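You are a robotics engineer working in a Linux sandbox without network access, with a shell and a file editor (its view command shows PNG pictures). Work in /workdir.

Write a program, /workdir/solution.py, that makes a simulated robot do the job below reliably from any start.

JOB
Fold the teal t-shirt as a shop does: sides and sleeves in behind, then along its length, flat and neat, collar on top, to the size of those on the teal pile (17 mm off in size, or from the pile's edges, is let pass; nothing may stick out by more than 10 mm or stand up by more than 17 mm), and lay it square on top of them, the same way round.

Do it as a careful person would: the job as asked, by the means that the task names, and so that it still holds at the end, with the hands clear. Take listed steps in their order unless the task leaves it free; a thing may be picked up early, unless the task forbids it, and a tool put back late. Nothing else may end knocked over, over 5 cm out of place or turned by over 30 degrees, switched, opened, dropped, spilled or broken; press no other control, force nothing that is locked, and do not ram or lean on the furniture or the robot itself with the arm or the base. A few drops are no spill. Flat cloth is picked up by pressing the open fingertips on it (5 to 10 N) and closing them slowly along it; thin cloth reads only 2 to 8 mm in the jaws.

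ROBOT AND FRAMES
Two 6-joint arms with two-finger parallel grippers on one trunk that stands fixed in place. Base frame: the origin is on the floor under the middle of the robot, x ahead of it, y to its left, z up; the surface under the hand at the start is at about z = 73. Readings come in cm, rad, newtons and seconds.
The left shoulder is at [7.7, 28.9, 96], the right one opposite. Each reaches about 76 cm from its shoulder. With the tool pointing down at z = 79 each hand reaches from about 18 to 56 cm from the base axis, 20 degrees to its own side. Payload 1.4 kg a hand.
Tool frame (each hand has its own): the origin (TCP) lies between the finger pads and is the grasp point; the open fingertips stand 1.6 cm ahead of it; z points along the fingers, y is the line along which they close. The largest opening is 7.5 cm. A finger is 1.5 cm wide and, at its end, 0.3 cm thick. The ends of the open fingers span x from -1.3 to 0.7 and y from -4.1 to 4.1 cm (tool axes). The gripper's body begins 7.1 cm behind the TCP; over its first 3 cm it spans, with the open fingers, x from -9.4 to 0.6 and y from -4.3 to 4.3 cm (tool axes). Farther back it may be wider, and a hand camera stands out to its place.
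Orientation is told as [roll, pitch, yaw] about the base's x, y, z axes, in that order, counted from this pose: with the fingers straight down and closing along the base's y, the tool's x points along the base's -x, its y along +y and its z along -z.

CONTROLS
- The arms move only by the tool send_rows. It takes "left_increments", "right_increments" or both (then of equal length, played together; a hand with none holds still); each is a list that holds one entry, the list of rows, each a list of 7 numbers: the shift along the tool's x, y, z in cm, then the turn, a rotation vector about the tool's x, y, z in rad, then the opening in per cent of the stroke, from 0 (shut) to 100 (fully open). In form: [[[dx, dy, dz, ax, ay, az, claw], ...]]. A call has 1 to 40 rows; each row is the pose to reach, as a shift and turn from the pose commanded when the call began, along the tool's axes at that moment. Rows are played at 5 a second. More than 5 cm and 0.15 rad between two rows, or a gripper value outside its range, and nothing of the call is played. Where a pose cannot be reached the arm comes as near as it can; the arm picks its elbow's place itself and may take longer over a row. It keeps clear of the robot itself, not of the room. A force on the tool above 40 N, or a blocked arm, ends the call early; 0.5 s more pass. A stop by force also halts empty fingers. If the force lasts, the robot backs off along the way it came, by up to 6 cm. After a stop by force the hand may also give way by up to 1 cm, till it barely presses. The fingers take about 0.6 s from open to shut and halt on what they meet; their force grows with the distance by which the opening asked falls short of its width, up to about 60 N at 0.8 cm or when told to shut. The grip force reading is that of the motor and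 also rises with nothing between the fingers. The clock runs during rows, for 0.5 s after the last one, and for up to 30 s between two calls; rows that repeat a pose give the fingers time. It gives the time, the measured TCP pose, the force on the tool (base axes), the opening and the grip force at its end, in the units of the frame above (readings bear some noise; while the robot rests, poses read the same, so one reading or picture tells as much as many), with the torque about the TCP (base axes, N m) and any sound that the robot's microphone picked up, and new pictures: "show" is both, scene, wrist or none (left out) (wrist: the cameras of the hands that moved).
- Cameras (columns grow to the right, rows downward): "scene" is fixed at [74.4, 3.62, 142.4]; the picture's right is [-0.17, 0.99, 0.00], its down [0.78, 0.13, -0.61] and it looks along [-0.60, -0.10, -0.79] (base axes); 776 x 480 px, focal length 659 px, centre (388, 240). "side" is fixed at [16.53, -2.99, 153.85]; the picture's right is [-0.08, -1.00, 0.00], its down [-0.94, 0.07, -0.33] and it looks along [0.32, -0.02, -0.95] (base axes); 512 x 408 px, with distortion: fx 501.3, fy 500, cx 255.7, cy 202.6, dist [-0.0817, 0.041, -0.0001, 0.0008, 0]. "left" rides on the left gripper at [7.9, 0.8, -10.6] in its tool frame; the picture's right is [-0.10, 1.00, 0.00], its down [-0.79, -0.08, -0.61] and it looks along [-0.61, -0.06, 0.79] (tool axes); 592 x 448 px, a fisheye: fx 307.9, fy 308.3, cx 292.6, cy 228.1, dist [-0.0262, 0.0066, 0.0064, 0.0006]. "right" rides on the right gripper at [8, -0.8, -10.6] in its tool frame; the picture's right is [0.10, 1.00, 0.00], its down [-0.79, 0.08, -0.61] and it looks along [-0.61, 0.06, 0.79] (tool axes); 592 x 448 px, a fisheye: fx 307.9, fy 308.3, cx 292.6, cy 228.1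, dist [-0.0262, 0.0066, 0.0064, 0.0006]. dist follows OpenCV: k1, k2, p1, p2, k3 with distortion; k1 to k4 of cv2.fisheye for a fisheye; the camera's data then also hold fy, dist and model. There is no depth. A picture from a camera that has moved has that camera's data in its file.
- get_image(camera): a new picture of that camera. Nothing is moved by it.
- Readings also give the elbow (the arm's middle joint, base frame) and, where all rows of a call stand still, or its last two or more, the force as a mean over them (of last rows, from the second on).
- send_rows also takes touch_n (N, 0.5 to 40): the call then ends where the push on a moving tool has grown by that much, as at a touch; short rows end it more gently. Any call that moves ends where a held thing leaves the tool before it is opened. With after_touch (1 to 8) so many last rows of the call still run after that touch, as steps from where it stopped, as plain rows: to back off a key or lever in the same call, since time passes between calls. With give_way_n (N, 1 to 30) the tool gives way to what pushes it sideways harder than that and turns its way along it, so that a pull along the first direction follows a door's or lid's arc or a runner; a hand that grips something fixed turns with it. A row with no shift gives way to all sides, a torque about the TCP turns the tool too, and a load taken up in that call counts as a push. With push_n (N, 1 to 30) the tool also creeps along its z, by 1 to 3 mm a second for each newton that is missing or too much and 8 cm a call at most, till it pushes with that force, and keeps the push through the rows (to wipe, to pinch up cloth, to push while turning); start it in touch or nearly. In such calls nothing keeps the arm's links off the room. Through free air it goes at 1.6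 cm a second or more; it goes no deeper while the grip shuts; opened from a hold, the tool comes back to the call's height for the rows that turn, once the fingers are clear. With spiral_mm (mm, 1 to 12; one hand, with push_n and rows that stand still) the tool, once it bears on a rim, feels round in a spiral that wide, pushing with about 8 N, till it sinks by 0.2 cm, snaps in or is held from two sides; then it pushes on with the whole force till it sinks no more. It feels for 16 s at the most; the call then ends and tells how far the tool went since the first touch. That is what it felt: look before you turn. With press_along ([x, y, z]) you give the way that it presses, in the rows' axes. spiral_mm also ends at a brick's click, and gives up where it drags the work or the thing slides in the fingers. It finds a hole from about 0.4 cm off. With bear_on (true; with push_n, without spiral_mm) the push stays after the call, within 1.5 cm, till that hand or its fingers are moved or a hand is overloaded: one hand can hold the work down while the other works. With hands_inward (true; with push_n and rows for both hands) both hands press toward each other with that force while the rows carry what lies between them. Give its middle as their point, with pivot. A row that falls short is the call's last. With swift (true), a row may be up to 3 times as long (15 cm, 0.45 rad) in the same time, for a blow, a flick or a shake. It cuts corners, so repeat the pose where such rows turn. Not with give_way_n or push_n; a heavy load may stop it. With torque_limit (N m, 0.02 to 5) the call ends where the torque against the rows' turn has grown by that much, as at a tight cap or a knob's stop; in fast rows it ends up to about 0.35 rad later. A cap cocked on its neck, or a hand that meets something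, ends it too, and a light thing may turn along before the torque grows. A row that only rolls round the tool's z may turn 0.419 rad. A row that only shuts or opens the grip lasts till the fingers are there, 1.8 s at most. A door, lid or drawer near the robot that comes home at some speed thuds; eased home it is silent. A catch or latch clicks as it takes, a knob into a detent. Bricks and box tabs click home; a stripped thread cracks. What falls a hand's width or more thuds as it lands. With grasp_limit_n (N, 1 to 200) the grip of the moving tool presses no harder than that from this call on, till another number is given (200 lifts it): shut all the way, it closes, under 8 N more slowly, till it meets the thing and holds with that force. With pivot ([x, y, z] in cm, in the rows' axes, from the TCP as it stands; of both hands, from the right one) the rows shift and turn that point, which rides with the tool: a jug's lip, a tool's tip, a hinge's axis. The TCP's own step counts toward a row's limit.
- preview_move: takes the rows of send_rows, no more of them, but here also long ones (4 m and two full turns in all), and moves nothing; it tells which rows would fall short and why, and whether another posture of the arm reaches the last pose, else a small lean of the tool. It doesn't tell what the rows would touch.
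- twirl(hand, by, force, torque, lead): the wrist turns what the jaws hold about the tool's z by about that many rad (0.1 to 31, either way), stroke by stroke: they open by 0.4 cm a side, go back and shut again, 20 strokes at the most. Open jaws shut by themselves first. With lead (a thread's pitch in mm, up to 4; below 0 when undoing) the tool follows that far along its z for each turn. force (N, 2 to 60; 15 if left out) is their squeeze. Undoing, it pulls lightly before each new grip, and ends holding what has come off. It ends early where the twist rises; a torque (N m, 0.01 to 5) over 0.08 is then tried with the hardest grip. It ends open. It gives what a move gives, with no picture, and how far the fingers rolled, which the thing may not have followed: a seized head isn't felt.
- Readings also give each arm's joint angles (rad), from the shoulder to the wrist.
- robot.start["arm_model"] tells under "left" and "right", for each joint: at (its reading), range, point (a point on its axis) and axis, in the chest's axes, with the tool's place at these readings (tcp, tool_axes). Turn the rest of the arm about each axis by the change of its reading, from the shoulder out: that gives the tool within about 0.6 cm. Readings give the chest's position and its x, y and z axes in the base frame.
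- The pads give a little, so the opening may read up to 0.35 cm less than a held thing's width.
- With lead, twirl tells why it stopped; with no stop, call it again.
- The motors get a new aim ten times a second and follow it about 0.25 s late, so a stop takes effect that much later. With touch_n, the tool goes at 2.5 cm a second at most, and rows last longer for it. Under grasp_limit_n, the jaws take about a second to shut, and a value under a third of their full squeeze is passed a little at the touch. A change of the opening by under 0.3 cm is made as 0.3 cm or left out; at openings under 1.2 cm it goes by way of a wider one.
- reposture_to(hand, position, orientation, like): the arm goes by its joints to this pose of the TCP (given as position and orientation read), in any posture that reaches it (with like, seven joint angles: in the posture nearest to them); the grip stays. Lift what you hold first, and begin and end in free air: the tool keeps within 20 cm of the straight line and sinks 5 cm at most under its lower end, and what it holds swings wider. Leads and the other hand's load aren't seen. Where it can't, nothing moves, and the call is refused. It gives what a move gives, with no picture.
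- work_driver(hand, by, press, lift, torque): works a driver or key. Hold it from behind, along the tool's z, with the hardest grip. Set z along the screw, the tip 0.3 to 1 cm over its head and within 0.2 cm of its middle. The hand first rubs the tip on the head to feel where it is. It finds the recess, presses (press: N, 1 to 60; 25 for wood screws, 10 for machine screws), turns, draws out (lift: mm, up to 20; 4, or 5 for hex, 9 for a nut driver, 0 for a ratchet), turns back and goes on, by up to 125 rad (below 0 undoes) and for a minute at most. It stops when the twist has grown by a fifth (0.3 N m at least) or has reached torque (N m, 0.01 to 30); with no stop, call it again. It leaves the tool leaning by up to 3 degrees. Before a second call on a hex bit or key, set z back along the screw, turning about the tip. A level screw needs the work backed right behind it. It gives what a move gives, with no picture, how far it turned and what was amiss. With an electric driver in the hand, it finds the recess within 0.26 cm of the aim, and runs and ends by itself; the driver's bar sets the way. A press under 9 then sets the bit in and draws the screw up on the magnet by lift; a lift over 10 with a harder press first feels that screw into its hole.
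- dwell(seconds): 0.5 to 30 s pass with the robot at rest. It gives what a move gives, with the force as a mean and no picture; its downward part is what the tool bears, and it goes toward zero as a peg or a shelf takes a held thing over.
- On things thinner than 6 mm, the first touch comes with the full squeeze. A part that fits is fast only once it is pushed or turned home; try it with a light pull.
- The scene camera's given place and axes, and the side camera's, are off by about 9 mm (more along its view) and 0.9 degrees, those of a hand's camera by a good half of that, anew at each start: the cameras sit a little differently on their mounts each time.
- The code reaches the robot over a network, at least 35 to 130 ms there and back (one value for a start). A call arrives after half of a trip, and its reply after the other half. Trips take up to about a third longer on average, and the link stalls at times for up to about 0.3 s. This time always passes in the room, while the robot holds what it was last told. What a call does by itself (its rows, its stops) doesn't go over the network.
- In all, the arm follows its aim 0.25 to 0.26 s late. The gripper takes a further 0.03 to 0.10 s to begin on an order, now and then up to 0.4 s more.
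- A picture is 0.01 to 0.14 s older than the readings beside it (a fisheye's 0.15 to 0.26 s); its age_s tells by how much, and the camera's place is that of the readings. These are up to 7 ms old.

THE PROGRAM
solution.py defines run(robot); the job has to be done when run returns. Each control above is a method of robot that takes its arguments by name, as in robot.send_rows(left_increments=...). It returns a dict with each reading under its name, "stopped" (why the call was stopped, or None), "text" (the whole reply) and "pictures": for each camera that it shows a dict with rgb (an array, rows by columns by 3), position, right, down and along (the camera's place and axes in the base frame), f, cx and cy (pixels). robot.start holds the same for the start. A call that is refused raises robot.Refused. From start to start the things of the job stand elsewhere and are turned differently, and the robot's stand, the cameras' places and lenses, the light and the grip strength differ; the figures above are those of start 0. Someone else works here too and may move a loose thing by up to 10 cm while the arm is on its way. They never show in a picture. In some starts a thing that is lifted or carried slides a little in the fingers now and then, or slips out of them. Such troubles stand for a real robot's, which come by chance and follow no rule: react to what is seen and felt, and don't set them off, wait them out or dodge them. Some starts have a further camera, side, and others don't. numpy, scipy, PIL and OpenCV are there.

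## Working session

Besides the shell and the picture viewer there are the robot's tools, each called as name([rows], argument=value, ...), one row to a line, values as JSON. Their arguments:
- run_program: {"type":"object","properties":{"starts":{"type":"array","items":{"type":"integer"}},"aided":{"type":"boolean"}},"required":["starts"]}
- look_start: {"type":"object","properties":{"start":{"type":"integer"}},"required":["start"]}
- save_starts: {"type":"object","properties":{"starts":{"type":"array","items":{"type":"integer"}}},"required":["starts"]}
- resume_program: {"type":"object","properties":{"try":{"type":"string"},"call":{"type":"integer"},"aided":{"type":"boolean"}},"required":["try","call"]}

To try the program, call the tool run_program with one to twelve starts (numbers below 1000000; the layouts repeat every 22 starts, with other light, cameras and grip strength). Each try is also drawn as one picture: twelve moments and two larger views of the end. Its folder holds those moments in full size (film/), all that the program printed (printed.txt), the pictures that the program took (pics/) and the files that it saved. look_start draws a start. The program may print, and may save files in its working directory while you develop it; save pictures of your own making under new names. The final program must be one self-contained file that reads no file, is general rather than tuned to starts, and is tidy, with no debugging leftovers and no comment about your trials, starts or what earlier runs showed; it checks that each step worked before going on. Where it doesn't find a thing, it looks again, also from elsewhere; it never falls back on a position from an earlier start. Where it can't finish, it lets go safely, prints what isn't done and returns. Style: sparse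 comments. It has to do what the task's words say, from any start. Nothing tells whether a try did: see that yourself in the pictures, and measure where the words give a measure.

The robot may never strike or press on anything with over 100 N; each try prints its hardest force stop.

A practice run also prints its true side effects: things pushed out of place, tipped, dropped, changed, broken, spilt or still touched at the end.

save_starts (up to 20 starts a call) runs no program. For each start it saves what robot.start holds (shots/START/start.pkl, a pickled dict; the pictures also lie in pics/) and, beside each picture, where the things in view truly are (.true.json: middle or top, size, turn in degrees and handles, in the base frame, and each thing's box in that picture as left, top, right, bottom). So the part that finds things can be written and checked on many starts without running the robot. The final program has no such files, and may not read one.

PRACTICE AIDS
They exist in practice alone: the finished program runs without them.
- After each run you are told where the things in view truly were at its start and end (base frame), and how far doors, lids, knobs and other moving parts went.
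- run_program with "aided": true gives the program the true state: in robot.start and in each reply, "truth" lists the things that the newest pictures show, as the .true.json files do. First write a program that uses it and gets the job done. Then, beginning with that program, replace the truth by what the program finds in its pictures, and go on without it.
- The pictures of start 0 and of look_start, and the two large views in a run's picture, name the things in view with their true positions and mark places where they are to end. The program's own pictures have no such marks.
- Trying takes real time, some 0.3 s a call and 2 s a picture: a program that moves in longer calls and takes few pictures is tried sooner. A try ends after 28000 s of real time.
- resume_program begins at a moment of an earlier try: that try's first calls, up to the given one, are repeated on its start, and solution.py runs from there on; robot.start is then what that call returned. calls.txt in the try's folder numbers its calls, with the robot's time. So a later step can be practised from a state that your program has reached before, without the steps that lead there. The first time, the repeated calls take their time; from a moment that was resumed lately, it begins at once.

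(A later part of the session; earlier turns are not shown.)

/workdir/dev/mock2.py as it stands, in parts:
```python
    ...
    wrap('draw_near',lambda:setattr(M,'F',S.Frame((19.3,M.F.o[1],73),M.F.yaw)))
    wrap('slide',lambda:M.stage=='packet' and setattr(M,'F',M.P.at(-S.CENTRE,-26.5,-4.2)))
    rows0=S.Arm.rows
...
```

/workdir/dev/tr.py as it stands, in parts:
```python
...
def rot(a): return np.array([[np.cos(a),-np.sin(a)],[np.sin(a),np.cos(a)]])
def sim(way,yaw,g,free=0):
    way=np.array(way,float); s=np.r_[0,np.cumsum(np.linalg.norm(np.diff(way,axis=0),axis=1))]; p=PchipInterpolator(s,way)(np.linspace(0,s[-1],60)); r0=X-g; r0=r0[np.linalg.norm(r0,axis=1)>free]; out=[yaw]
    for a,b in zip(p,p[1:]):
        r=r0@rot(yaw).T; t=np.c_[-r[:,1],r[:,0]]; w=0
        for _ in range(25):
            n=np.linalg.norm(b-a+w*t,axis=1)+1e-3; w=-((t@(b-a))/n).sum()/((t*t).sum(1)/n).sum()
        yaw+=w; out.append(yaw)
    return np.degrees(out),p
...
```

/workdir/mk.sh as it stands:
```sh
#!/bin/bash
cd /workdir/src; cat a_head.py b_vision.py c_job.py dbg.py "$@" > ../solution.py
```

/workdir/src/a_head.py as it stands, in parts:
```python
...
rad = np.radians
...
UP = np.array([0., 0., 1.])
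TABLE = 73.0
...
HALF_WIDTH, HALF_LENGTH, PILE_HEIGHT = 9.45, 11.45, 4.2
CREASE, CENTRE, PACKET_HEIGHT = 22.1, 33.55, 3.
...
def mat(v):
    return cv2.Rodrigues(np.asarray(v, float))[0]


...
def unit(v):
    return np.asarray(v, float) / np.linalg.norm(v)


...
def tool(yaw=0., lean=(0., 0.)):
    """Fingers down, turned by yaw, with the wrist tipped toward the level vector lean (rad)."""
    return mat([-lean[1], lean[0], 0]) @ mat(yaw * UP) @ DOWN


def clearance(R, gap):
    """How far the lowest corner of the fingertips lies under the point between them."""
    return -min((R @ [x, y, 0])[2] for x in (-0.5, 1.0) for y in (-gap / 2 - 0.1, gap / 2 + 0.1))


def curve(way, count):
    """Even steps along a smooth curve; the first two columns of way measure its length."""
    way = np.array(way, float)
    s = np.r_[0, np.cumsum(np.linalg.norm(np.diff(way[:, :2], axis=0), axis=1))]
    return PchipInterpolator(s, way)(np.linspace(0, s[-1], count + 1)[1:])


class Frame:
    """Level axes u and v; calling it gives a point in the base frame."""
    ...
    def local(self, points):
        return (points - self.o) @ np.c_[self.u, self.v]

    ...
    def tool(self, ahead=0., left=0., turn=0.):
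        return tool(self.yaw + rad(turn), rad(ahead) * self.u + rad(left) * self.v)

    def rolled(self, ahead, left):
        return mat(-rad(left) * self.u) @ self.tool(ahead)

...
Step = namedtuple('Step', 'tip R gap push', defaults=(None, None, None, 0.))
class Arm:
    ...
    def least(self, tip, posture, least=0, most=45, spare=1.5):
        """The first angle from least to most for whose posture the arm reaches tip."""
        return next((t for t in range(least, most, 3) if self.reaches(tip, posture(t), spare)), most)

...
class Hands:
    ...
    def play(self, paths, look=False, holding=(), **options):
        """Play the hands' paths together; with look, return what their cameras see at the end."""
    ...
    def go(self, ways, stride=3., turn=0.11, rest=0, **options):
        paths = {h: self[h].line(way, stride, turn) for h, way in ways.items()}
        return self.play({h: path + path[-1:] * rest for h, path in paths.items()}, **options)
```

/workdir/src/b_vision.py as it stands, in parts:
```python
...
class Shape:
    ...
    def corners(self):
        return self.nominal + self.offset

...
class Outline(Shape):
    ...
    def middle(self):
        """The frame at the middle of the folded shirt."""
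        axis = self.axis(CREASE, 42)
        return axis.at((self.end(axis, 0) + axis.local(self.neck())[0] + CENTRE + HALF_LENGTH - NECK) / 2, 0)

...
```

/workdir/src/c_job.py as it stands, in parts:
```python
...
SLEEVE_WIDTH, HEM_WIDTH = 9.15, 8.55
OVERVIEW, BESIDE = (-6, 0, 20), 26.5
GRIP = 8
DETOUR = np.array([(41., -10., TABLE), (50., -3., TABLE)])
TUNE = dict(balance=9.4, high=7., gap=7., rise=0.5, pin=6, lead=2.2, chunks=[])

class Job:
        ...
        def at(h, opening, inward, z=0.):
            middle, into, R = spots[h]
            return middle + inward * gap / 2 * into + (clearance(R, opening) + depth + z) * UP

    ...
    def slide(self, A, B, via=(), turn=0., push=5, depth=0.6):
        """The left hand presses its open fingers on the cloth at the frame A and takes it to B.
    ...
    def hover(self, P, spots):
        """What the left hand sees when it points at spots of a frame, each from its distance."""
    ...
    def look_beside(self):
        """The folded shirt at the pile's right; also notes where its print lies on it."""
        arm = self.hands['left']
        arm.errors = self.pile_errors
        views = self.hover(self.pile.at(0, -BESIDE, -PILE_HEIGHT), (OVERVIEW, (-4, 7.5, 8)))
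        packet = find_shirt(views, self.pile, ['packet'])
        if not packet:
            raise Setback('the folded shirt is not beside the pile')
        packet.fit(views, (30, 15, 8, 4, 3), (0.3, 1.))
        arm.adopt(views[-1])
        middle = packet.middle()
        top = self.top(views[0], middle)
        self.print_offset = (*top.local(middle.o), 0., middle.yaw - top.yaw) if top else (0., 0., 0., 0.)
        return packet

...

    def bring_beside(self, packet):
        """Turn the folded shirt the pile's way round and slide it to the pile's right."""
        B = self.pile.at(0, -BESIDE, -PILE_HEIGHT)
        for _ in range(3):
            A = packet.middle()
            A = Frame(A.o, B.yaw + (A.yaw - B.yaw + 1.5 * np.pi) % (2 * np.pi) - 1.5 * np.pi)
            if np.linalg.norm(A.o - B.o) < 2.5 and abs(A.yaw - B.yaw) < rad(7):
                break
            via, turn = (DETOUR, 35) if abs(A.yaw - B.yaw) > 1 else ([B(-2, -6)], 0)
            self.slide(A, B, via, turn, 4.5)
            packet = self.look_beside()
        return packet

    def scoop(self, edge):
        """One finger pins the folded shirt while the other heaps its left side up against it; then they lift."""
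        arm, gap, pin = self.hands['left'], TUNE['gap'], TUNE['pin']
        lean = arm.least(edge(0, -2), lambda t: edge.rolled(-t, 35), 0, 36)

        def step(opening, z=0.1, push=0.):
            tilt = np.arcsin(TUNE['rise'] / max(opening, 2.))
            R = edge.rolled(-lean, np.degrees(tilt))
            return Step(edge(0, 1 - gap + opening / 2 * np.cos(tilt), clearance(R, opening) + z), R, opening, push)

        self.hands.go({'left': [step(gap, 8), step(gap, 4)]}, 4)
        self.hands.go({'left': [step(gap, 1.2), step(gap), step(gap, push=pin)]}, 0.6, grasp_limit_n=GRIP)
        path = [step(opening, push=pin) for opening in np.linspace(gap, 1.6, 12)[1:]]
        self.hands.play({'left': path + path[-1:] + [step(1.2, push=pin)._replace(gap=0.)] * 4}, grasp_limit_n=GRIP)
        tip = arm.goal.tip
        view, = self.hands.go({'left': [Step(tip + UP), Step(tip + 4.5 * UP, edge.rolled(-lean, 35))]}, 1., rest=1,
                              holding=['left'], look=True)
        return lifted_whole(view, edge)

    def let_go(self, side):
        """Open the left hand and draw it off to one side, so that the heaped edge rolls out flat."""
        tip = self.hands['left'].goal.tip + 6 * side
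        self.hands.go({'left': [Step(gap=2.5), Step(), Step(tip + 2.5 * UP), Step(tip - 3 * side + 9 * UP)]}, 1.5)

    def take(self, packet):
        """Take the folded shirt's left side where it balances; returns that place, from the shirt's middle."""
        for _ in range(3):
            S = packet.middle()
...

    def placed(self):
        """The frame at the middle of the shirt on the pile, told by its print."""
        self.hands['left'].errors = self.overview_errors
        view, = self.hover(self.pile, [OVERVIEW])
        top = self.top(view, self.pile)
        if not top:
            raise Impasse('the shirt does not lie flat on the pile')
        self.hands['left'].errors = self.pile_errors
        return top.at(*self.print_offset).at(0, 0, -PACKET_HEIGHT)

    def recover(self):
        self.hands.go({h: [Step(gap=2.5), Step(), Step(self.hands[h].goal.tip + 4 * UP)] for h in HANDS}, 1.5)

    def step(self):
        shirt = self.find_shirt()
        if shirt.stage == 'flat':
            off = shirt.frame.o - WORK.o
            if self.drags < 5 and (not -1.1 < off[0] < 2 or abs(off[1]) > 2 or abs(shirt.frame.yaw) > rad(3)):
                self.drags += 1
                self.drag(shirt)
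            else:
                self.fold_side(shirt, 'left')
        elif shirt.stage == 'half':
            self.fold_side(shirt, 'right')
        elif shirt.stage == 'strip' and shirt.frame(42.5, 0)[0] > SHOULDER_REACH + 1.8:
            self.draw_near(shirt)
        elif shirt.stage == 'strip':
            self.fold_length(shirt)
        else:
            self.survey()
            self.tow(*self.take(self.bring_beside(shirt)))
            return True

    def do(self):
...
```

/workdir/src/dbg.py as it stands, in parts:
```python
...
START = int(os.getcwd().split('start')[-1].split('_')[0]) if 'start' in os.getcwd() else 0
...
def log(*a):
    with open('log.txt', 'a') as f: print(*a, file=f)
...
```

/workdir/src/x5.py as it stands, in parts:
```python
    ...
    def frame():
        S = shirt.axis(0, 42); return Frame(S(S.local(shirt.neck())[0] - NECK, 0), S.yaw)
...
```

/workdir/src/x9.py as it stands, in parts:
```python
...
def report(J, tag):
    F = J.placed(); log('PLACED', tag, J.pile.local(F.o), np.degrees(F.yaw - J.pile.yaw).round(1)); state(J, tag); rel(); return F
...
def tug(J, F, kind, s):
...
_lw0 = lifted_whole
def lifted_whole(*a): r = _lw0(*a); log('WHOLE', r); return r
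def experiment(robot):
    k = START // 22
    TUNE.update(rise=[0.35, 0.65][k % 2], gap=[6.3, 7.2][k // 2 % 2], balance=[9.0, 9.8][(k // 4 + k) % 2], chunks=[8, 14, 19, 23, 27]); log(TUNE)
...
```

View /workdir/dev/m.png

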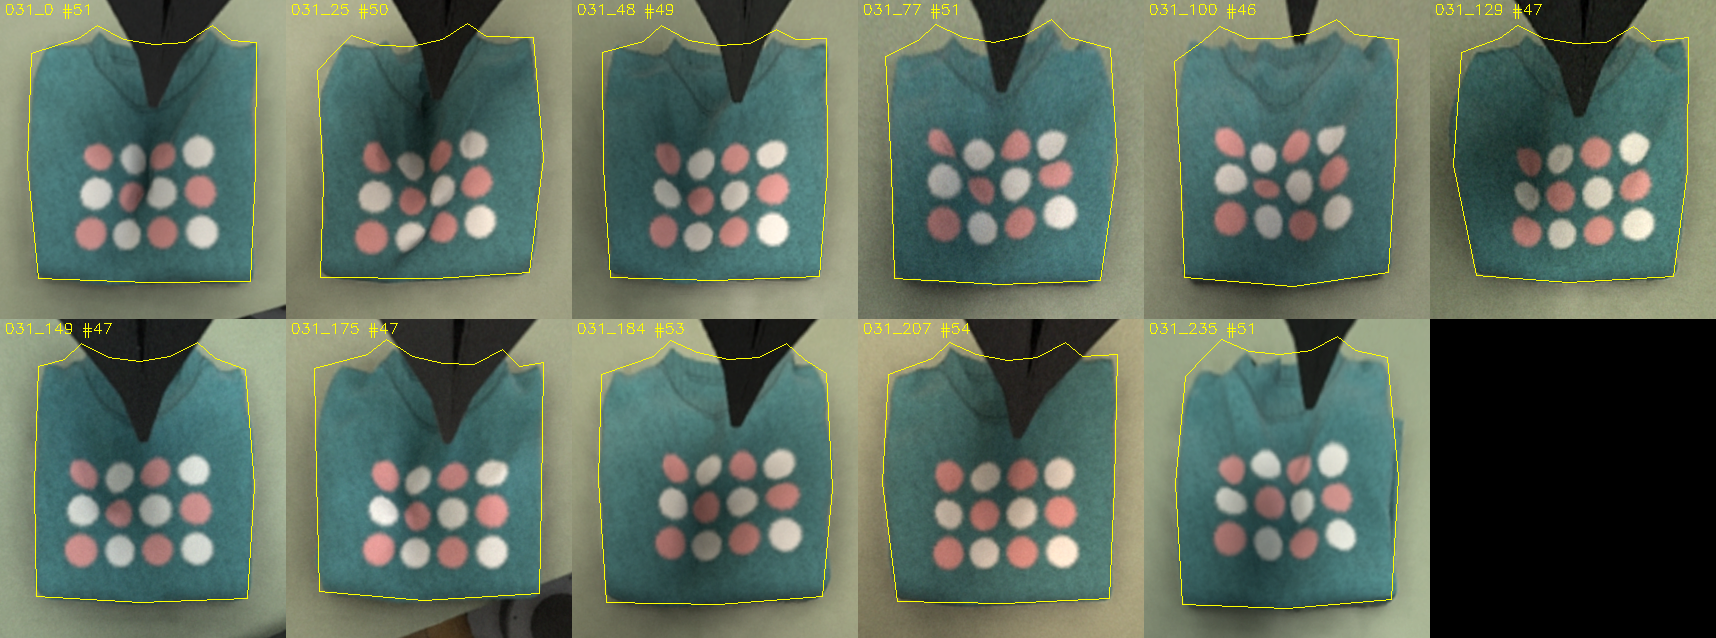

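```bash
cd /workdir; cp src/c_job.py dev/c_job_031.py; cp src/b_vision.py dev/b_vision_031.py; cat > dev/tr2.py <<'E'
from tr import *
g=np.array((-8.5,6.5))
for B,psi,mid in (((10,-26.5),-20,[(7,-8),(5.5,0),(0,4.8),(-5,6.3)]),((10,-27.5),-30,[(7.5,-7),(5,0.5),(0,4.5),(-5,6.1)]),((10,-27.5),-30,[(7.5,-7),(4,0.5),(-1,4),(-5,5.6)]),((10,-27.5),-30,[(7.5,-7),(4,1.5),(-1,5.3),(-5,6.5)])):
    s=np.array(B)+rot(np.radians(psi))@g
    for free in (0,11):
        y,p=sim([s,*mid,g],np.radians(psi),g,free); i=[np.linalg.norm(p-m,axis=1).argmin() for m in mid]; print(B,psi,s.round(1),mid,free,y[i].round(0),y[-1].round(1))
E
cd dev; python3 tr2.py
```

```text
(10, -26.5) -20 [  4.2 -17.5] [(7, -8), (5.5, 0), (0, 4.8), (-5, 6.3)] 0 [-41. -39. -21.  -6.] 3.8
(10, -26.5) -20 [  4.2 -17.5] [(7, -8), (5.5, 0), (0, 4.8), (-5, 6.3)] 11 [-40. -39. -23.  -9.] 0.1
(10, -27.5) -30 [  5.9 -17.6] [(7.5, -7), (5, 0.5), (0, 4.5), (-5, 6.1)] 0 [-44. -36. -20.  -6.] 3.5
(10, -27.5) -30 [  5.9 -17.6] [(7.5, -7), (5, 0.5), (0, 4.5), (-5, 6.1)] 11 [-43. -37. -22.  -9.] -0.4
(10, -27.5) -30 [  5.9 -17.6] [(7.5, -7), (4, 0.5), (-1, 4), (-5, 5.6)] 0 [-43. -32. -17.  -6.] 1.3
(10, -27.5) -30 [  5.9 -17.6] [(7.5, -7), (4, 0.5), (-1, 4), (-5, 5.6)] 11 [-43. -34. -20. -10.] -2.2
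(10, -27.5) -30 [  5.9 -17.6] [(7.5, -7), (4, 1.5), (-1, 5.3), (-5, 6.5)] 0 [-44. -33. -18.  -6.] 3.8
(10, -27.5) -30 [  5.9 -17.6] [(7.5, -7), (4, 1.5), (-1, 5.3), (-5, 6.5)] 11 [-43. -34. -20. -10.] -0.1
```

```bash
cd /workdir; python3 - <<'E'
s=open('src/c_job.py').read()
s=s.replace("OVERVIEW, BESIDE = (-6, 0, 20), 26.5","OVERVIEW, BESIDE = (-6, 0, 20), (10, -27, -PILE_HEIGHT, rad(-25))")
s=s.replace("TUNE = dict(balance=9.4, high=7., gap=7., rise=0.5, pin=6, lead=2.2, chunks=[])","TUNE = dict(angle=45, bite=4., high=6., roll=30, rise=0.5, lead=0.7, iron=3., chunks=[])")
s=s.replace("views = self.hover(self.pile.at(0, -BESIDE, -PILE_HEIGHT), (OVERVIEW, (-4, 7.5, 8)))","views = self.hover(self.pile.at(*BESIDE), (OVERVIEW, (-7, 6, 8)))")
a=s.index("    def bring_beside"); b=s.index("    def placed")
s=s[:a]+'''    def bring_beside(self, packet):
        """Turn the folded shirt round and slide it off the pile's far right corner."""
        B = self.pile.at(*BESIDE)
        for _ in range(3):
            A = packet.middle()
            A = Frame(A.o, B.yaw + (A.yaw - B.yaw + 1.5 * np.pi) % (2 * np.pi) - 1.5 * np.pi)
            if np.linalg.norm(A.o - B.o) < 3 and abs(A.yaw - B.yaw) < rad(17) and self.pile.local(A(-11, 9))[1] < -12.8:
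                break
            via, turn = (DETOUR, 35) if abs(A.yaw - B.yaw) > 1 else ([B(-4, -3)], 0)
            self.slide(A.at(-1.5, 0), B.at(-1.5, 0), via, turn, 4.5)
            packet = self.look_beside()
        return packet

    def scoop(self, pin, side, lean, gap, rise):
        """One finger pins the folded shirt at the frame pin while the other heaps its edge up from one side."""
        def step(opening, z=0.1, push=0.):
            tilt = np.arcsin(rise / max(opening, 2.))
            R = pin.rolled(-lean, side * np.degrees(tilt))
            return Step(pin(0, side * opening / 2 * np.cos(tilt), clearance(R, opening) + z), R, opening, push)

        self.hands.go({'left': [step(gap, 8), step(gap, 4)]}, 4, 0.14)
        self.hands.go({'left': [step(gap, 1.2), step(gap), step(gap, push=6)]}, 0.7, grasp_limit_n=GRIP)
        path = [step(opening, push=6) for opening in np.linspace(gap, 1.4, 9)[1:]]
        self.hands.play({'left': path + path[-1:] + [step(1., push=6)._replace(gap=0.)] * 3}, grasp_limit_n=GRIP)
        self.hands.go({'left': [step(1., 1.7)._replace(gap=0.)]}, 1., holding=['left'], look=True)

    def let_go(self, outward, iron):
        """Open the left hand away from its inner finger, which then strokes the heaped edge flat."""
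        tip = self.hands['left'].goal.tip + 1.5 * outward
        self.hands.go({'left': [Step(tip, gap=4.), Step(), Step(tip + iron * outward + 0.7 * UP),
                                Step(tip + iron * outward + 8 * UP)]}, 1.2)

    def tow(self, packet):
        """Draw the folded shirt onto the pile by the left end of its crease, where both halves join.

        It trails like a cart, so the way curves till it has swung square.
        """
        arm, P, S, high = self.hands['left'], self.pile, packet.middle(), TUNE['high']
        angle, bite, roll = rad(TUNE['angle']), TUNE['bite'], TUNE['roll']
        pin = Frame(packet.frame(*packet.corners[1]), S.yaw + angle).at(2.2 * np.cos(2 * angle), -bite)
        start, end = P.local(pin.o), S.local(pin.at(0, 0.5).o) + [-TUNE['lead'], 0.3 * TUNE['lead']]
        keys = [(*start, 2.5 - PILE_HEIGHT, np.degrees(S.yaw - P.yaw), 14), (7, -9, high - 2, -41, roll),
                (5, 0.5, high, -37, roll), (0, end[1] - 2, high - 0.5, -22, roll),
                (end[0] + 3.5, end[1] - 0.5, 3.4, -8, (14 + roll) / 2), (*end, 1.7, 0, 14)]

        def step(u, v, z, turn, roll, lean):
            return Step(P(u, v, z), P.at(0, 0, 0, angle + rad(turn)).rolled(-lean, roll), 0.)

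        lean = max(arm.least(P(*key[:3]), lambda t: step(*key, t).R, -6, 36) for key in keys)
        self.scoop(pin, 1, lean, bite + 1, TUNE['rise'])
        arm.errors = self.pile_errors
        path = [step(*key, lean) for key in curve(keys, 30)]
        done = 0
        for n in TUNE['chunks']:
            self.hands.play({'left': path[done:n], 'right': [self.hands['right'].goal]}, holding=['left'], look=True)
            done = n
        if path[done:]:
            self.hands.play({'left': path[done:]}, holding=['left'])
        self.let_go(P.at(0, 0, 0, angle).v, TUNE['iron'])

'''+s[b:]
s=s.replace("self.tow(*self.take(self.bring_beside(shirt)))","self.tow(self.bring_beside(shirt))")
open('src/c_job.py','w').write(s)
s=open('src/b_vision.py').read(); s=s[:s.index("\n\ndef lifted_whole")]+"\n\n"; open('src/b_vision.py','w').write(s)
x=open('src/x9.py').read(); x=x[:x.index('def tug')]
x+='''def tug(J, F):
    H = J.hands; arm = H['left']; P = J.pile; rho = 8.
    com = np.array([-1.7, 0]); want = np.r_[F.local(P(*com)) - com, rho * (P.yaw - F.yaw)]; plans = []
    for name, side, angle, pin in (('L', 1, 45, (-8.8, 6.8)), ('R', -1, 45, (-8.8, -6.8)), ('l', 1, 0, (-3., 6.)), ('r', -1, 0, (-3., -6.))):
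        r = np.array(pin) - com; a = rad(side * (90 + angle) + np.array([-70, 70]))
        A = np.array([np.cos(a), np.sin(a), (r[0] * np.sin(a) - r[1] * np.cos(a)) / rho]); x, rest = nnls(A, want); t = A @ x
        plans.append((rest + 0.25 * (angle == 0), name, side, angle, pin, t, t[:2] + t[2] / rho * np.array([-r[1], r[0]])))
    rest, name, side, angle, pin, t, d = min(plans, key=lambda p: p[0])
    log('TUG', name, 'want', want, 'plan', t[:2], np.degrees(t[2] / rho).round(1), 'move', d)
    if np.linalg.norm(t) < 0.5: return None
    K = F.at(*pin, -0.2, side * rad(angle)); d = d + 0.4 * unit(d); move = d[0] * F.u + d[1] * F.v
    lean = arm.least(K.o, lambda t: K.rolled(-t, 0), -6, 36)
    J.scoop(K, side, lean, 4.6, 0.); tip = arm.goal.tip
    H.go({'left': [Step(tip + 0.5 * move + 0.5 * UP), Step(tip + move, mat(t[2] / rho * UP) @ arm.goal.R)]}, 0.6, rest=1, holding=['left'])
    J.let_go(side * K.v, TUNE['iron']); return name
_tow0 = Job.tow
def _tow(self, packet):
    P = self.pile; S = packet.middle(); log('GRIP', P.local(S.o), np.degrees(S.yaw - P.yaw).round(1), np.array(self.print_offset))
    self.hands.go({'right': [Step(np.array([min(P.o[0], 44), min(P.o[1] - 56, -6), TABLE + 22]), tool(rad(65), (-rad(5), -rad(22))), 7.5)]}, 4.5, 0.14); _tow0(self, packet)
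Job.tow = _tow
VAR = {0: (45, 4, 6, 30), 25: (45, 4, 6, 14), 48: (90, 3.5, 6, 30), 77: (45, 5, 6, 30), 100: (90, 3.5, 4.5, 30), 129: (0, 4, 6, 30), 149: (45, 4, 4.5, 14), 175: (90, 3.5, 6, 14),
       184: (45, 5, 4.5, 30), 207: (45, 3.2, 6, 30), 235: (45, 3.2, 4.5, 30), 247: (0, 4, 4.5, 30)}
def experiment(robot):
    TUNE.update(zip(('angle', 'bite', 'high', 'roll'), VAR[START]), iron=[3., 1.][START // 22 % 2], chunks=[11, 20, 30]); log(TUNE)
    J = Job(robot); J.do()
    try:
        F = report(J, 'tow')
        for i in range(2):
            try: name = tug(J, F)
            except Setback: name = 'setback'; J.recover()
            if not name: break
            F = report(J, name)
    except Impasse: state(J, 'wrecked')
def mock_patch(M):
    global state, rel
    state = lambda *a: None; rel = lambda: None
    Job.top = lambda s, v, base: base.at(1.2, [-1.5, 1.5][START % 2], PACKET_HEIGHT, 0.1) if base is s.pile else base.at(0, 0, PACKET_HEIGHT)
'''
open('src/x10.py','w').write(x)
m=open('dev/mock2.py').read().replace("M.P.at(-S.CENTRE,-26.5,-4.2)","M.P.at(*S.BESIDE).at(-S.CENTRE,0)"); open('dev/mock2.py','w').write(m)
E
./mk.sh x10.py; time python3 dev/mock2.py q 0 25 48 77 100 129 149 175 184 207 235 247 | grep -v -e fold_ -e drag -e GRIP -e PLACED | cut -c1-150
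```

```text
== 0 #65 hover t=169.8
#7 pinch t=20.8 gap 2.6 at 0/10 stand 0.6 elbow 37
#8 pinch t=23.2 gap 4.6 at 0/9 stand 0.6 elbow 40
#28 pinch t=72.6 gap 0.9 at 2/3 stand 31.8 swift elbow 56
TUG L want [-1.04  1.78 -0.8 ] plan [-1.    1.82] -5.4 move [-0.36  2.49]
TUG L want [-1.04  1.78 -0.8 ] plan [-1.    1.82] -5.4 move [-0.36  2.49]
== 25 #65 hover t=168.2
#7 pinch t=21.8 gap 2.1 at 0/9 stand 0.7 elbow 40
#8 pinch t=24.2 gap 3.8 at 0/9 stand 0.7 elbow 43
#9 pinch t=25.2 gap 0.8 at 1/2 stand 2.0 swift elbow 41
#28 pinch t=73.6 gap 0.9 at 2/3 stand 31.6 swift elbow 54
#49 tow t=132.4 gap 48.0 at 0/10 stand 0.8 elbow 109
#50 let_go t=135.6 gap 48.0 at 12/13 stand -0.8 elbow 133
TUG r want [-1.34 -1.2  -0.8 ] plan [-1.33 -1.2 ] -5.8 move [-1.94 -1.07]
TUG r want [-1.34 -1.2  -0.8 ] plan [-1.33 -1.2 ] -5.8 move [-1.94 -1.07]
== 48 #69 hover t=188.2
#10 pinch t=30.0 gap 1.8 at 0/9 stand 0.7 elbow 38
#11 pinch t=32.4 gap 3.5 at 0/9 stand 0.7 elbow 41
#12 pinch t=33.4 gap 0.5 at 1/2 stand 2.0 swift elbow 41
#31 pinch t=81.8 gap 0.9 at 2/3 stand 31.4 swift elbow 53
#53 tow t=148.6 gap 38.5 at 0/10 stand 0.9 elbow 67
#54 let_go t=152.0 gap 38.7 at 0/14 stand -1.4 elbow 92
TUG L want [-1.04  1.78 -0.8 ] plan [-1.    1.82] -5.4 move [-0.36  2.49]
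TUG L want [-1.04  1.78 -0.8 ] plan [-1.    1.82] -5.4 move [-0.36  2.49]
== 77 #66 hover t=171.6
#7 pinch t=20.2 gap 2.3 at 0/10 stand 0.8 elbow 37
#8 pinch t=22.6 gap 4.3 at 0/9 stand 0.8 elbow 40
#28 pinch t=71.8 gap 0.9 at 2/3 stand 31.6 swift elbow 55
#36 survey t=93.2 gap 50.2 at 2/3 stand 21.9 swift elbow 30
#39 slide t=111.2 gap 40.2 at 0/13 stand 15.7 elbow 23
#40 slide t=112.4 gap 48.4 at 1/3 stand 15.7 swift elbow 23
TUG r want [-1.34 -1.2  -0.8 ] plan [-1.33 -1.2 ] -5.8 move [-1.94 -1.07]
#53 scoop t=142.6 gap 32.9 at 4/6 stand 27.5 elbow 27
TUG r want [-1.34 -1.2  -0.8 ] plan [-1.33 -1.2 ] -5.8 move [-1.94 -1.07]
#60 scoop t=158.0 gap 32.9 at 4/6 stand 27.5 swift elbow 27
== 100 #66 hover t=175.8
#14 pinch t=39.2 gap 2.8 at 0/10 stand 0.6 elbow 40
#15 pinch t=41.6 gap 4.9 at 0/9 stand 0.6 elbow 43
#28 pinch t=72.2 gap 0.9 at 2/3 stand 31.9 swift elbow 56
#39 slide t=111.2 gap 41.5 at 0/12 stand 15.7 elbow 24
#40 slide t=112.4 gap 48.8 at 1/3 stand 15.7 swift elbow 24
#44 scoop t=121.8 gap 28.6 at 0/13 stand 27.6 swift elbow 24
TUG L want [-1.04  1.78 -0.8 ] plan [-1.    1.82] -5.4 move [-0.36  2.49]
TUG L want [-1.04  1.78 -0.8 ] plan [-1.    1.82] -5.4 move [-0.36  2.49]
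== 129 #66 hover t=171.4
#28 pinch t=72.6 gap 0.9 at 2/3 stand 31.8 swift elbow 54
TUG r want [-1.34 -1.2  -0.8 ] plan [-1.33 -1.2 ] -5.8 move [-1.94 -1.07]
TUG r want [-1.34 -1.2  -0.8 ] plan [-1.33 -1.2 ] -5.8 move [-1.94 -1.07]
== 149 #66 hover t=173.0
#14 pinch t=40.0 gap 2.6 at 0/10 stand 0.7 elbow 38
#15 pinch t=42.4 gap 4.7 at 0/9 stand 0.7 elbow 42
#28 pinch t=73.0 gap 0.9 at 2/3 stand 31.9 swift elbow 56
#36 survey t=95.2 gap 51.2 at 2/3 stand 21.4 swift elbow 35 lean 7
#38 slide t=108.8 gap 13.9 at 12/40 stand 12.7 elbow 29
TUG r want [-1.34 -1.2  -0.8 ] plan [-1.33 -1.2 ] -5.8 move [-1.94 -1.07]
TUG r want [-1.34 -1.2  -0.8 ] plan [-1.33 -1.2 ] -5.8 move [-1.94 -1.07]
== 175 #66 hover t=171.2
#7 pinch t=20.4 gap 2.5 at 0/10 stand 0.7 elbow 38
#8 pinch t=22.8 gap 4.6 at 0/9 stand 0.7 elbow 42
#28 pinch t=72.2 gap 0.9 at 2/3 stand 31.8 swift elbow 56
TUG r want [-1.34 -1.2  -0.8 ] plan [-1.33 -1.2 ] -5.8 move [-1.94 -1.07]
TUG r want [-1.34 -1.2  -0.8 ] plan [-1.33 -1.2 ] -5.8 move [-1.94 -1.07]
== 184 #65 hover t=169.8
#7 pinch t=21.8 gap 2.8 at 0/10 stand 0.8 elbow 40
#8 pinch t=24.2 gap 4.8 at 0/9 stand 0.8 elbow 44
#28 pinch t=73.8 gap 0.9 at 2/3 stand 32.0 swift elbow 55
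TUG L want [-1.04  1.78 -0.8 ] plan [-1.    1.82] -5.4 move [-0.36  2.49]
TUG L want [-1.04  1.78 -0.8 ] plan [-1.    1.82] -5.4 move [-0.36  2.49]
== 207 #66 hover t=169.8
#14 pinch t=40.0 gap 2.7 at 0/10 stand 0.8 elbow 40
#15 pinch t=42.4 gap 4.8 at 0/9 stand 0.8 elbow 43
#28 pinch t=73.0 gap 0.9 at 2/3 stand 32.0 swift elbow 55
#50 tow t=134.0 gap 37.2 at 0/10 stand -0.4 elbow 85
#51 let_go t=137.2 gap 37.6 at 0/13 stand -1.5 elbow 103
TUG r want [-1.34 -1.2  -0.8 ] plan [-1.33 -1.2 ] -5.8 move [-1.94 -1.07]
TUG r want [-1.34 -1.2  -0.8 ] plan [-1.33 -1.2 ] -5.8 move [-1.94 -1.07]
== 235 #66 hover t=171.6
#28 pinch t=73.0 gap 0.9 at 2/3 stand 32.0 swift elbow 56
TUG r want [-1.34 -1.2  -0.8 ] plan [-1.33 -1.2 ] -5.8 move [-1.94 -1.07]
TUG r want [-1.34 -1.2  -0.8 ] plan [-1.33 -1.2 ] -5.8 move [-1.94 -1.07]
error
== 247 #49 tow t=130.2
#28 pinch t=72.4 gap 0.9 at 2/3 stand 32.0 swift elbow 55
#36 survey t=94.0 gap 48.1 at 2/3 stand 21.9 swift elbow 36 lean 7
#48 tow t=127.8 gap 33.0 at 0/11 stand 19.0 elbow 44 lean 11
#49 tow t=130.2 gap 38.6 at 0/9 stand 23.1 elbow 36 lean 17
Traceback (most recent call last):
  File "/workdir/solution.py", line 1115, in run
  File "/workdir/solution.py", line 1159, in experiment
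  File "/workdir/solution.py", line 1031, in do
  File "/workdir/solution.py", line 1023, in step
  File "/workdir/solution.py", line 1153, in _tow
  File "/workdir/solution.py", line 987, in tow
  File "/workdir/solution.py", line 297, in play
  File "/workdir/solution.py", line 1067, in _send
  File "/workdir/solution.py", line 284, in send
  File "/workdir/dev/mock2.py", line 19, in send_rows
AssertionError
real	1m32.521s
user	1m10.048s
sys	0m0.547s
```

```bash
cd /workdir; python3 - <<'E'
s=open('src/c_job.py').read()
s=s.replace("(end[0] + 3.5, end[1] - 0.5, 3.4, -8, (14 + roll) / 2), (*end, 1.7, 0, 14)]","(end[0] + 3.5, end[1] - 0.5, 3.4, -8, roll / 3), (*end, 1.7, 0, 0)]")
s=s.replace("def let_go(self, outward, iron):","def let_go(self, outward, stroke):")
s=s.replace("""Step(tip + iron * outward + 0.7 * UP),
                                Step(tip + iron * outward + 8 * UP)]""","Step(tip + stroke + 0.7 * UP), Step(tip + stroke + 8 * UP)]")
s=s.replace("self.let_go(P.at(0, 0, 0, angle).v, TUNE['iron'])","self.let_go(P.at(0, 0, 0, angle).v, TUNE['iron'] * (P.v if angle < 1 else -P.u))")
open('src/c_job.py','w').write(s)
s=open('src/x10.py').read()
s=s.replace("J.let_go(side * K.v, TUNE['iron'])","J.let_go(side * K.v, TUNE['iron'] * side * F.v)").replace("247: (0, 4, 4.5, 30)","247: (45, 4, 4.5, 30)").replace("48: (90, 3.5, 6, 30)","48: (0, 4, 4.5, 14)").replace("0: (45, 4, 6, 30), 25","0: (90, 3.5, 6, 30), 25").replace("175: (90, 3.5, 6, 14)","175: (45, 4, 6, 30)")
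open('src/x10.py','w').write(s)
E
./mk.sh x10.py; time python3 dev/mock2.py q 0 25 48  129 149 175 207 247 | grep -v -e fold_ -e drag -e GRIP -e PLACED -e pinch -e TUG | cut -c1-150
```

```text
== 0 #65 hover t=171.8
== 25 #65 hover t=168.2
== 48 #69 hover t=185.0
#53 tow t=147.0 gap 38.4 at 0/10 stand -1.8 elbow 72
#54 let_go t=150.4 gap 38.6 at 0/14 stand -2.7 elbow 104
== 129 #66 hover t=171.4
== 149 #66 hover t=172.8
#36 survey t=95.2 gap 51.2 at 2/3 stand 21.4 swift elbow 35 lean 7
#38 slide t=108.8 gap 13.9 at 12/40 stand 12.7 elbow 29
== 175 #66 hover t=169.4
== 207 #66 hover t=169.8
#51 let_go t=137.2 gap 37.4 at 0/13 stand 0.3 elbow 105
== 247 #66 hover t=169.0
#36 survey t=94.0 gap 48.1 at 2/3 stand 21.9 swift elbow 36 lean 7
real	0m49.826s
user	0m42.919s
sys	0m0.311s
```

```bash
cd /workdir; sed -i 's/48: (0, 4, 4.5, 14)/48: (45, 5, 4.5, 14)/' src/x10.py; ./mk.sh x10.py; python3 dev/mock2.py q 48 | grep -v -e fold_ -e drag -e GRIP -e PLACED -e pinch -e TUG | cut -c1-150
```

```text
== 48 #69 hover t=185.6
```

run_program(starts=[0,25,48,77,100,129,149,175,184,207,235,247], aided=true)

```text
start 0: the program ran to its end; ended at 165 s after 52 calls; force stops 0; side effects: none; picture: runs/034_start0/film.png
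truly, at the start (base frame, cm): teal t-shirt middle [48.6, -5.9, 73.2], its own corners (two of the hem, then the upper outer ends) [[23.1, -18.7, 73.2], [28.3, 14.2, 73.2], [63.9, 17.2, 73.3], [56.0, -32.6, 73.3]], the middle of its top edge [68.6, -9.1, 73.2], 100% lying open; folded teal t-shirt middle [43.7, 36.8, 76.1], turned -108.0 degrees; folded teal t-shirt middle [44.3, 35.9, 74.0], turned -111.0 degrees
truly, at the end (base frame, cm): teal t-shirt middle [41.7, 36.4, 78.3], its own corners (two of the hem, then the upper outer ends) [[50.4, 36.3, 78.0], [48.5, 30.4, 78.1], [39.7, 31.4, 78.0], [43.6, 39.0, 77.7]], the middle of its top edge [52.6, 32.2, 77.3], 31% lying open; folded teal t-shirt middle [43.7, 36.9, 76.1], turned -107.0 degrees; folded teal t-shirt middle [44.4, 35.9, 74.0], turned -111.0 degrees

start 25: the program ran to its end; ended at 176 s after 58 calls; force stops 0; side effects: none; picture: runs/034_start25/film.png
truly, at the start (base frame, cm): teal t-shirt middle [46.7, -8.5, 73.2], its own corners (two of the hem, then the upper outer ends) [[31.1, -32.4, 73.2], [19.0, -1.4, 73.2], [48.2, 19.2, 73.3], [66.5, -27.8, 73.3]], the middle of its top edge [65.6, -1.1, 73.2], 100% lying open; folded teal t-shirt middle [32.0, 32.0, 76.1], turned -82.0 degrees; folded teal t-shirt middle [33.3, 31.8, 74.0], turned -85.0 degrees
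truly, at the end (base frame, cm): teal t-shirt middle [30.6, 31.2, 78.4], its own corners (two of the hem, then the upper outer ends) [[39.0, 34.5, 78.1], [39.0, 30.0, 78.0], [32.0, 26.8, 78.1], [31.4, 32.6, 78.1]], the middle of its top edge [41.6, 33.1, 77.3], 28% lying open; folded teal t-shirt middle [32.0, 32.0, 76.1], turned -82.0 degrees; folded teal t-shirt middle [33.3, 31.8, 74.0], turned -85.0 degrees

start 48: the program ran to its end; ended at 216 s after 66 calls; force stops 0; side effects: none; picture: runs/034_start48/film.png
truly, at the start (base frame, cm): teal t-shirt middle [43.4, 9.3, 73.2], its own corners (two of the hem, then the upper outer ends) [[17.3, -2.2, 73.2], [24.2, 30.3, 73.2], [59.8, 31.6, 73.3], [49.4, -17.8, 73.3]], the middle of its top edge [63.2, 5.1, 73.2], 100% lying open; folded teal t-shirt middle [40.1, 60.3, 76.1], turned -72.0 degrees; folded teal t-shirt middle [41.4, 60.3, 74.0], turned -75.0 degrees
truly, at the end (base frame, cm): teal t-shirt middle [39.2, 58.6, 78.2], its own corners (two of the hem, then the upper outer ends) [[47.3, 62.0, 78.1], [48.8, 56.6, 78.1], [41.1, 58.7, 77.6], [38.4, 59.6, 77.6]], the middle of its top edge [49.9, 62.1, 77.3], 30% lying open; folded teal t-shirt middle [40.1, 60.3, 76.1], turned -72.0 degrees; folded teal t-shirt middle [41.4, 60.3, 74.0], turned -75.0 degrees

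start 77: the program ran to its end; ended at 294 s after 94 calls; force stops 2, the hardest at 40 N; side effects: none; picture: runs/034_start77/film.png
truly, at the start (base frame, cm): teal t-shirt middle [51.4, -2.6, 73.2], its own corners (two of the hem, then the upper outer ends) [[30.0, -21.4, 73.2], [26.8, 11.7, 73.2], [60.4, 23.6, 73.3], [65.3, -26.7, 73.3]], the middle of its top edge [71.6, -0.7, 73.2], 100% lying open
truly, at the end (base frame, cm): teal t-shirt middle [52.1, 44.9, 78.4], its own corners (two of the hem, then the upper outer ends) [[60.7, 48.6, 77.8], [62.3, 44.3, 78.1], [53.2, 44.0, 77.7], [53.6, 46.9, 77.7]], the middle of its top edge [61.9, 46.4, 78.8], 29% lying open; folded teal t-shirt middle [53.1, 46.6, 76.1], turned -75.0 degrees; folded teal t-shirt middle [54.5, 46.7, 74.0], turned -78.0 degrees

start 100: the program ran to its end; ended at 200 s after 65 calls; force stops 0; side effects: none; picture: runs/034_start100/film.png
truly, at the start (base frame, cm): teal t-shirt middle [53.3, 9.3, 73.2], its own corners (two of the hem, then the upper outer ends) [[29.0, -5.6, 73.2], [31.5, 27.6, 73.2], [66.7, 33.6, 73.3], [62.9, -16.8, 73.3]], the middle of its top edge [73.5, 7.7, 73.2], 100% lying open; folded teal t-shirt middle [50.8, 46.6, 76.1], turned -71.0 degrees; folded teal t-shirt middle [52.1, 46.5, 74.0], turned -73.0 degrees
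truly, at the end (base frame, cm): teal t-shirt middle [48.7, 45.7, 78.4], its own corners (two of the hem, then the upper outer ends) [[56.3, 50.0, 78.6], [57.0, 46.5, 78.5], [50.0, 44.2, 77.9], [46.2, 47.9, 77.8]], the middle of its top edge [59.9, 49.0, 77.3], 29% lying open; folded teal t-shirt middle [50.4, 47.5, 76.1], turned -64.0 degrees; folded teal t-shirt middle [52.0, 46.6, 74.0], turned -73.0 degrees

start 129: the program ran to its end; ended at 195 s after 65 calls; force stops 0; side effects: none; picture: runs/034_start129/film.png
truly, at the start (base frame, cm): teal t-shirt middle [43.3, -3.4, 73.2], its own corners (two of the hem, then the upper outer ends) [[17.4, -15.3, 73.2], [23.7, 17.3, 73.2], [59.4, 19.2, 73.3], [49.8, -30.4, 73.3]], the middle of its top edge [63.2, -7.3, 73.2], 100% lying open; folded teal t-shirt middle [34.0, 49.2, 76.1], turned -59.0 degrees; folded teal t-shirt middle [35.2, 48.7, 74.0], turned -62.0 degrees
truly, at the end (base frame, cm): teal t-shirt middle [33.3, 47.7, 78.4], its own corners (two of the hem, then the upper outer ends) [[40.0, 54.2, 78.2], [40.6, 52.1, 78.6], [38.6, 45.7, 78.2], [26.6, 47.8, 78.1]], the middle of its top edge [40.8, 55.4, 77.3], 27% lying open; folded teal t-shirt middle [34.0, 49.2, 76.1], turned -59.0 degrees; folded teal t-shirt middle [35.2, 48.7, 74.0], turned -62.0 degrees

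start 149: the program ran to its end; ended at 186 s after 60 calls; force stops 0; side effects: none; picture: runs/034_start149/film.png
truly, at the start (base frame, cm): teal t-shirt middle [46.2, 11.1, 73.2], its own corners (two of the hem, then the upper outer ends) [[26.1, -9.1, 73.2], [20.6, 23.7, 73.2], [53.4, 37.9, 73.3], [61.7, -11.9, 73.3]], the middle of its top edge [66.2, 14.4, 73.2], 100% lying open; folded teal t-shirt middle [41.5, 55.5, 76.1], turned -111.0 degrees; folded teal t-shirt middle [42.1, 54.8, 74.0], turned -114.0 degrees
truly, at the end (base frame, cm): teal t-shirt middle [39.4, 55.1, 78.4], its own corners (two of the hem, then the upper outer ends) [[47.1, 53.0, 78.1], [45.1, 49.3, 78.2], [38.9, 52.5, 78.0], [39.2, 55.5, 77.7]], the middle of its top edge [51.0, 51.5, 77.3], 30% lying open; folded teal t-shirt middle [41.5, 55.5, 76.1], turned -111.0 degrees; folded teal t-shirt middle [42.1, 54.8, 74.0], turned -114.0 degrees

start 175: the program ran to its end; ended at 194 s after 59 calls; force stops 0; side effects: none; picture: runs/034_start175/film.png
truly, at the start (base frame, cm): teal t-shirt middle [51.2, -4.0, 73.2], its own corners (two of the hem, then the upper outer ends) [[29.2, -22.1, 73.2], [27.0, 11.2, 73.2], [61.0, 22.0, 73.3], [64.3, -28.4, 73.3]], the middle of its top edge [71.4, -2.7, 73.2], 100% lying open; folded teal t-shirt middle [45.2, 46.9, 76.1], turned -111.0 degrees; folded teal t-shirt middle [45.8, 46.2, 74.0], turned -113.0 degrees
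truly, at the end (base frame, cm): teal t-shirt middle [43.1, 46.0, 78.2], its own corners (two of the hem, then the upper outer ends) [[50.6, 44.0, 78.0], [48.4, 38.0, 78.1], [44.0, 43.3, 77.9], [44.1, 46.8, 77.8]], the middle of its top edge [54.4, 41.9, 77.5], 31% lying open; folded teal t-shirt middle [45.2, 47.0, 76.1], turned -111.0 degrees; folded teal t-shirt middle [45.8, 46.2, 74.0], turned -113.0 degrees

start 184: the program ran to its end; ended at 212 s after 68 calls; force stops 0; side effects: none; picture: runs/034_start184/film.png
truly, at the start (base frame, cm): teal t-shirt middle [47.6, -15.5, 73.2], its own corners (two of the hem, then the upper outer ends) [[24.6, -32.3, 73.2], [24.3, 1.0, 73.2], [58.9, 9.8, 73.3], [59.3, -40.6, 73.3]], the middle of its top edge [67.9, -15.4, 73.2], 100% lying open; folded teal t-shirt middle [38.9, 30.3, 76.1], turned -83.0 degrees; folded teal t-shirt middle [40.2, 30.1, 74.0], turned -85.0 degrees
truly, at the end (base frame, cm): teal t-shirt middle [37.2, 28.4, 78.5], its own corners (two of the hem, then the upper outer ends) [[45.2, 30.5, 78.2], [44.3, 25.9, 78.0], [39.6, 24.7, 79.1], [34.7, 31.0, 78.0]], the middle of its top edge [48.6, 30.0, 78.7], 28% lying open; folded teal t-shirt middle [38.8, 30.4, 76.1], turned -82.0 degrees; folded teal t-shirt middle [40.2, 30.1, 74.0], turned -85.0 degrees

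start 207: the program ran to its end; ended at 187 s after 62 calls; force stops 0; side effects: none; picture: runs/034_start207/film.png
truly, at the start (base frame, cm): teal t-shirt middle [47.3, 10.7, 73.2], its own corners (two of the hem, then the upper outer ends) [[24.4, -6.3, 73.2], [23.9, 27.0, 73.2], [58.4, 36.1, 73.3], [59.2, -14.3, 73.3]], the middle of its top edge [67.6, 11.0, 73.2], 100% lying open; folded teal t-shirt middle [30.8, 44.9, 76.1], turned -85.0 degrees; folded teal t-shirt middle [32.2, 44.5, 74.0], turned -88.0 degrees
truly, at the end (base frame, cm): teal t-shirt middle [28.4, 44.1, 78.4], its own corners (two of the hem, then the upper outer ends) [[36.6, 46.4, 78.2], [37.1, 41.1, 78.4], [30.3, 42.1, 78.0], [27.1, 48.1, 78.0]], the middle of its top edge [40.1, 43.8, 77.3], 30% lying open; folded teal t-shirt middle [30.8, 45.0, 76.1], turned -85.0 degrees; folded teal t-shirt middle [32.2, 44.5, 74.0], turned -88.0 degrees

start 235: the program ran to its end; ended at 218 s after 71 calls; force stops 0; side effects: none; picture: runs/034_start235/film.png
truly, at the start (base frame, cm): teal t-shirt middle [43.4, -6.4, 73.2], its own corners (two of the hem, then the upper outer ends) [[19.3, -21.6, 73.2], [21.3, 11.6, 73.2], [56.5, 18.0, 73.3], [53.3, -32.3, 73.3]], the middle of its top edge [63.7, -7.7, 73.2], 100% lying open
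truly, at the end (base frame, cm): teal t-shirt middle [47.2, 41.0, 78.3], its own corners (two of the hem, then the upper outer ends) [[54.8, 42.1, 78.5], [55.7, 38.1, 78.7], [46.7, 38.9, 78.0], [44.5, 45.2, 78.0]], the middle of its top edge [58.7, 42.2, 77.3], 30% lying open; folded teal t-shirt middle [49.0, 42.5, 76.1], turned -81.0 degrees; folded teal t-shirt middle [50.4, 42.5, 74.0], turned -84.0 degrees

start 247: the program ran to its end; ended at 202 s after 67 calls; force stops 0; side effects: none; picture: runs/034_start247/film.png
truly, at the start (base frame, cm): teal t-shirt middle [51.7, 5.4, 73.2], its own corners (two of the hem, then the upper outer ends) [[29.1, -11.9, 73.2], [28.1, 21.4, 73.2], [62.4, 31.0, 73.3], [63.9, -19.5, 73.3]], the middle of its top edge [72.0, 6.0, 73.2], 100% lying open; folded teal t-shirt middle [46.9, 44.9, 76.1], turned -119.0 degrees; folded teal t-shirt middle [47.2, 44.2, 74.0], turned -122.0 degrees
truly, at the end (base frame, cm): teal t-shirt middle [44.8, 45.0, 78.3], its own corners (two of the hem, then the upper outer ends) [[51.8, 41.9, 78.1], [50.0, 38.7, 78.1], [46.5, 41.9, 78.5], [46.7, 46.7, 78.1]], the middle of its top edge [55.3, 39.7, 77.3], 29% lying open; folded teal t-shirt middle [46.9, 45.1, 76.1], turned -119.0 degrees; folded teal t-shirt middle [47.2, 44.2, 74.0], turned -122.0 degrees
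```

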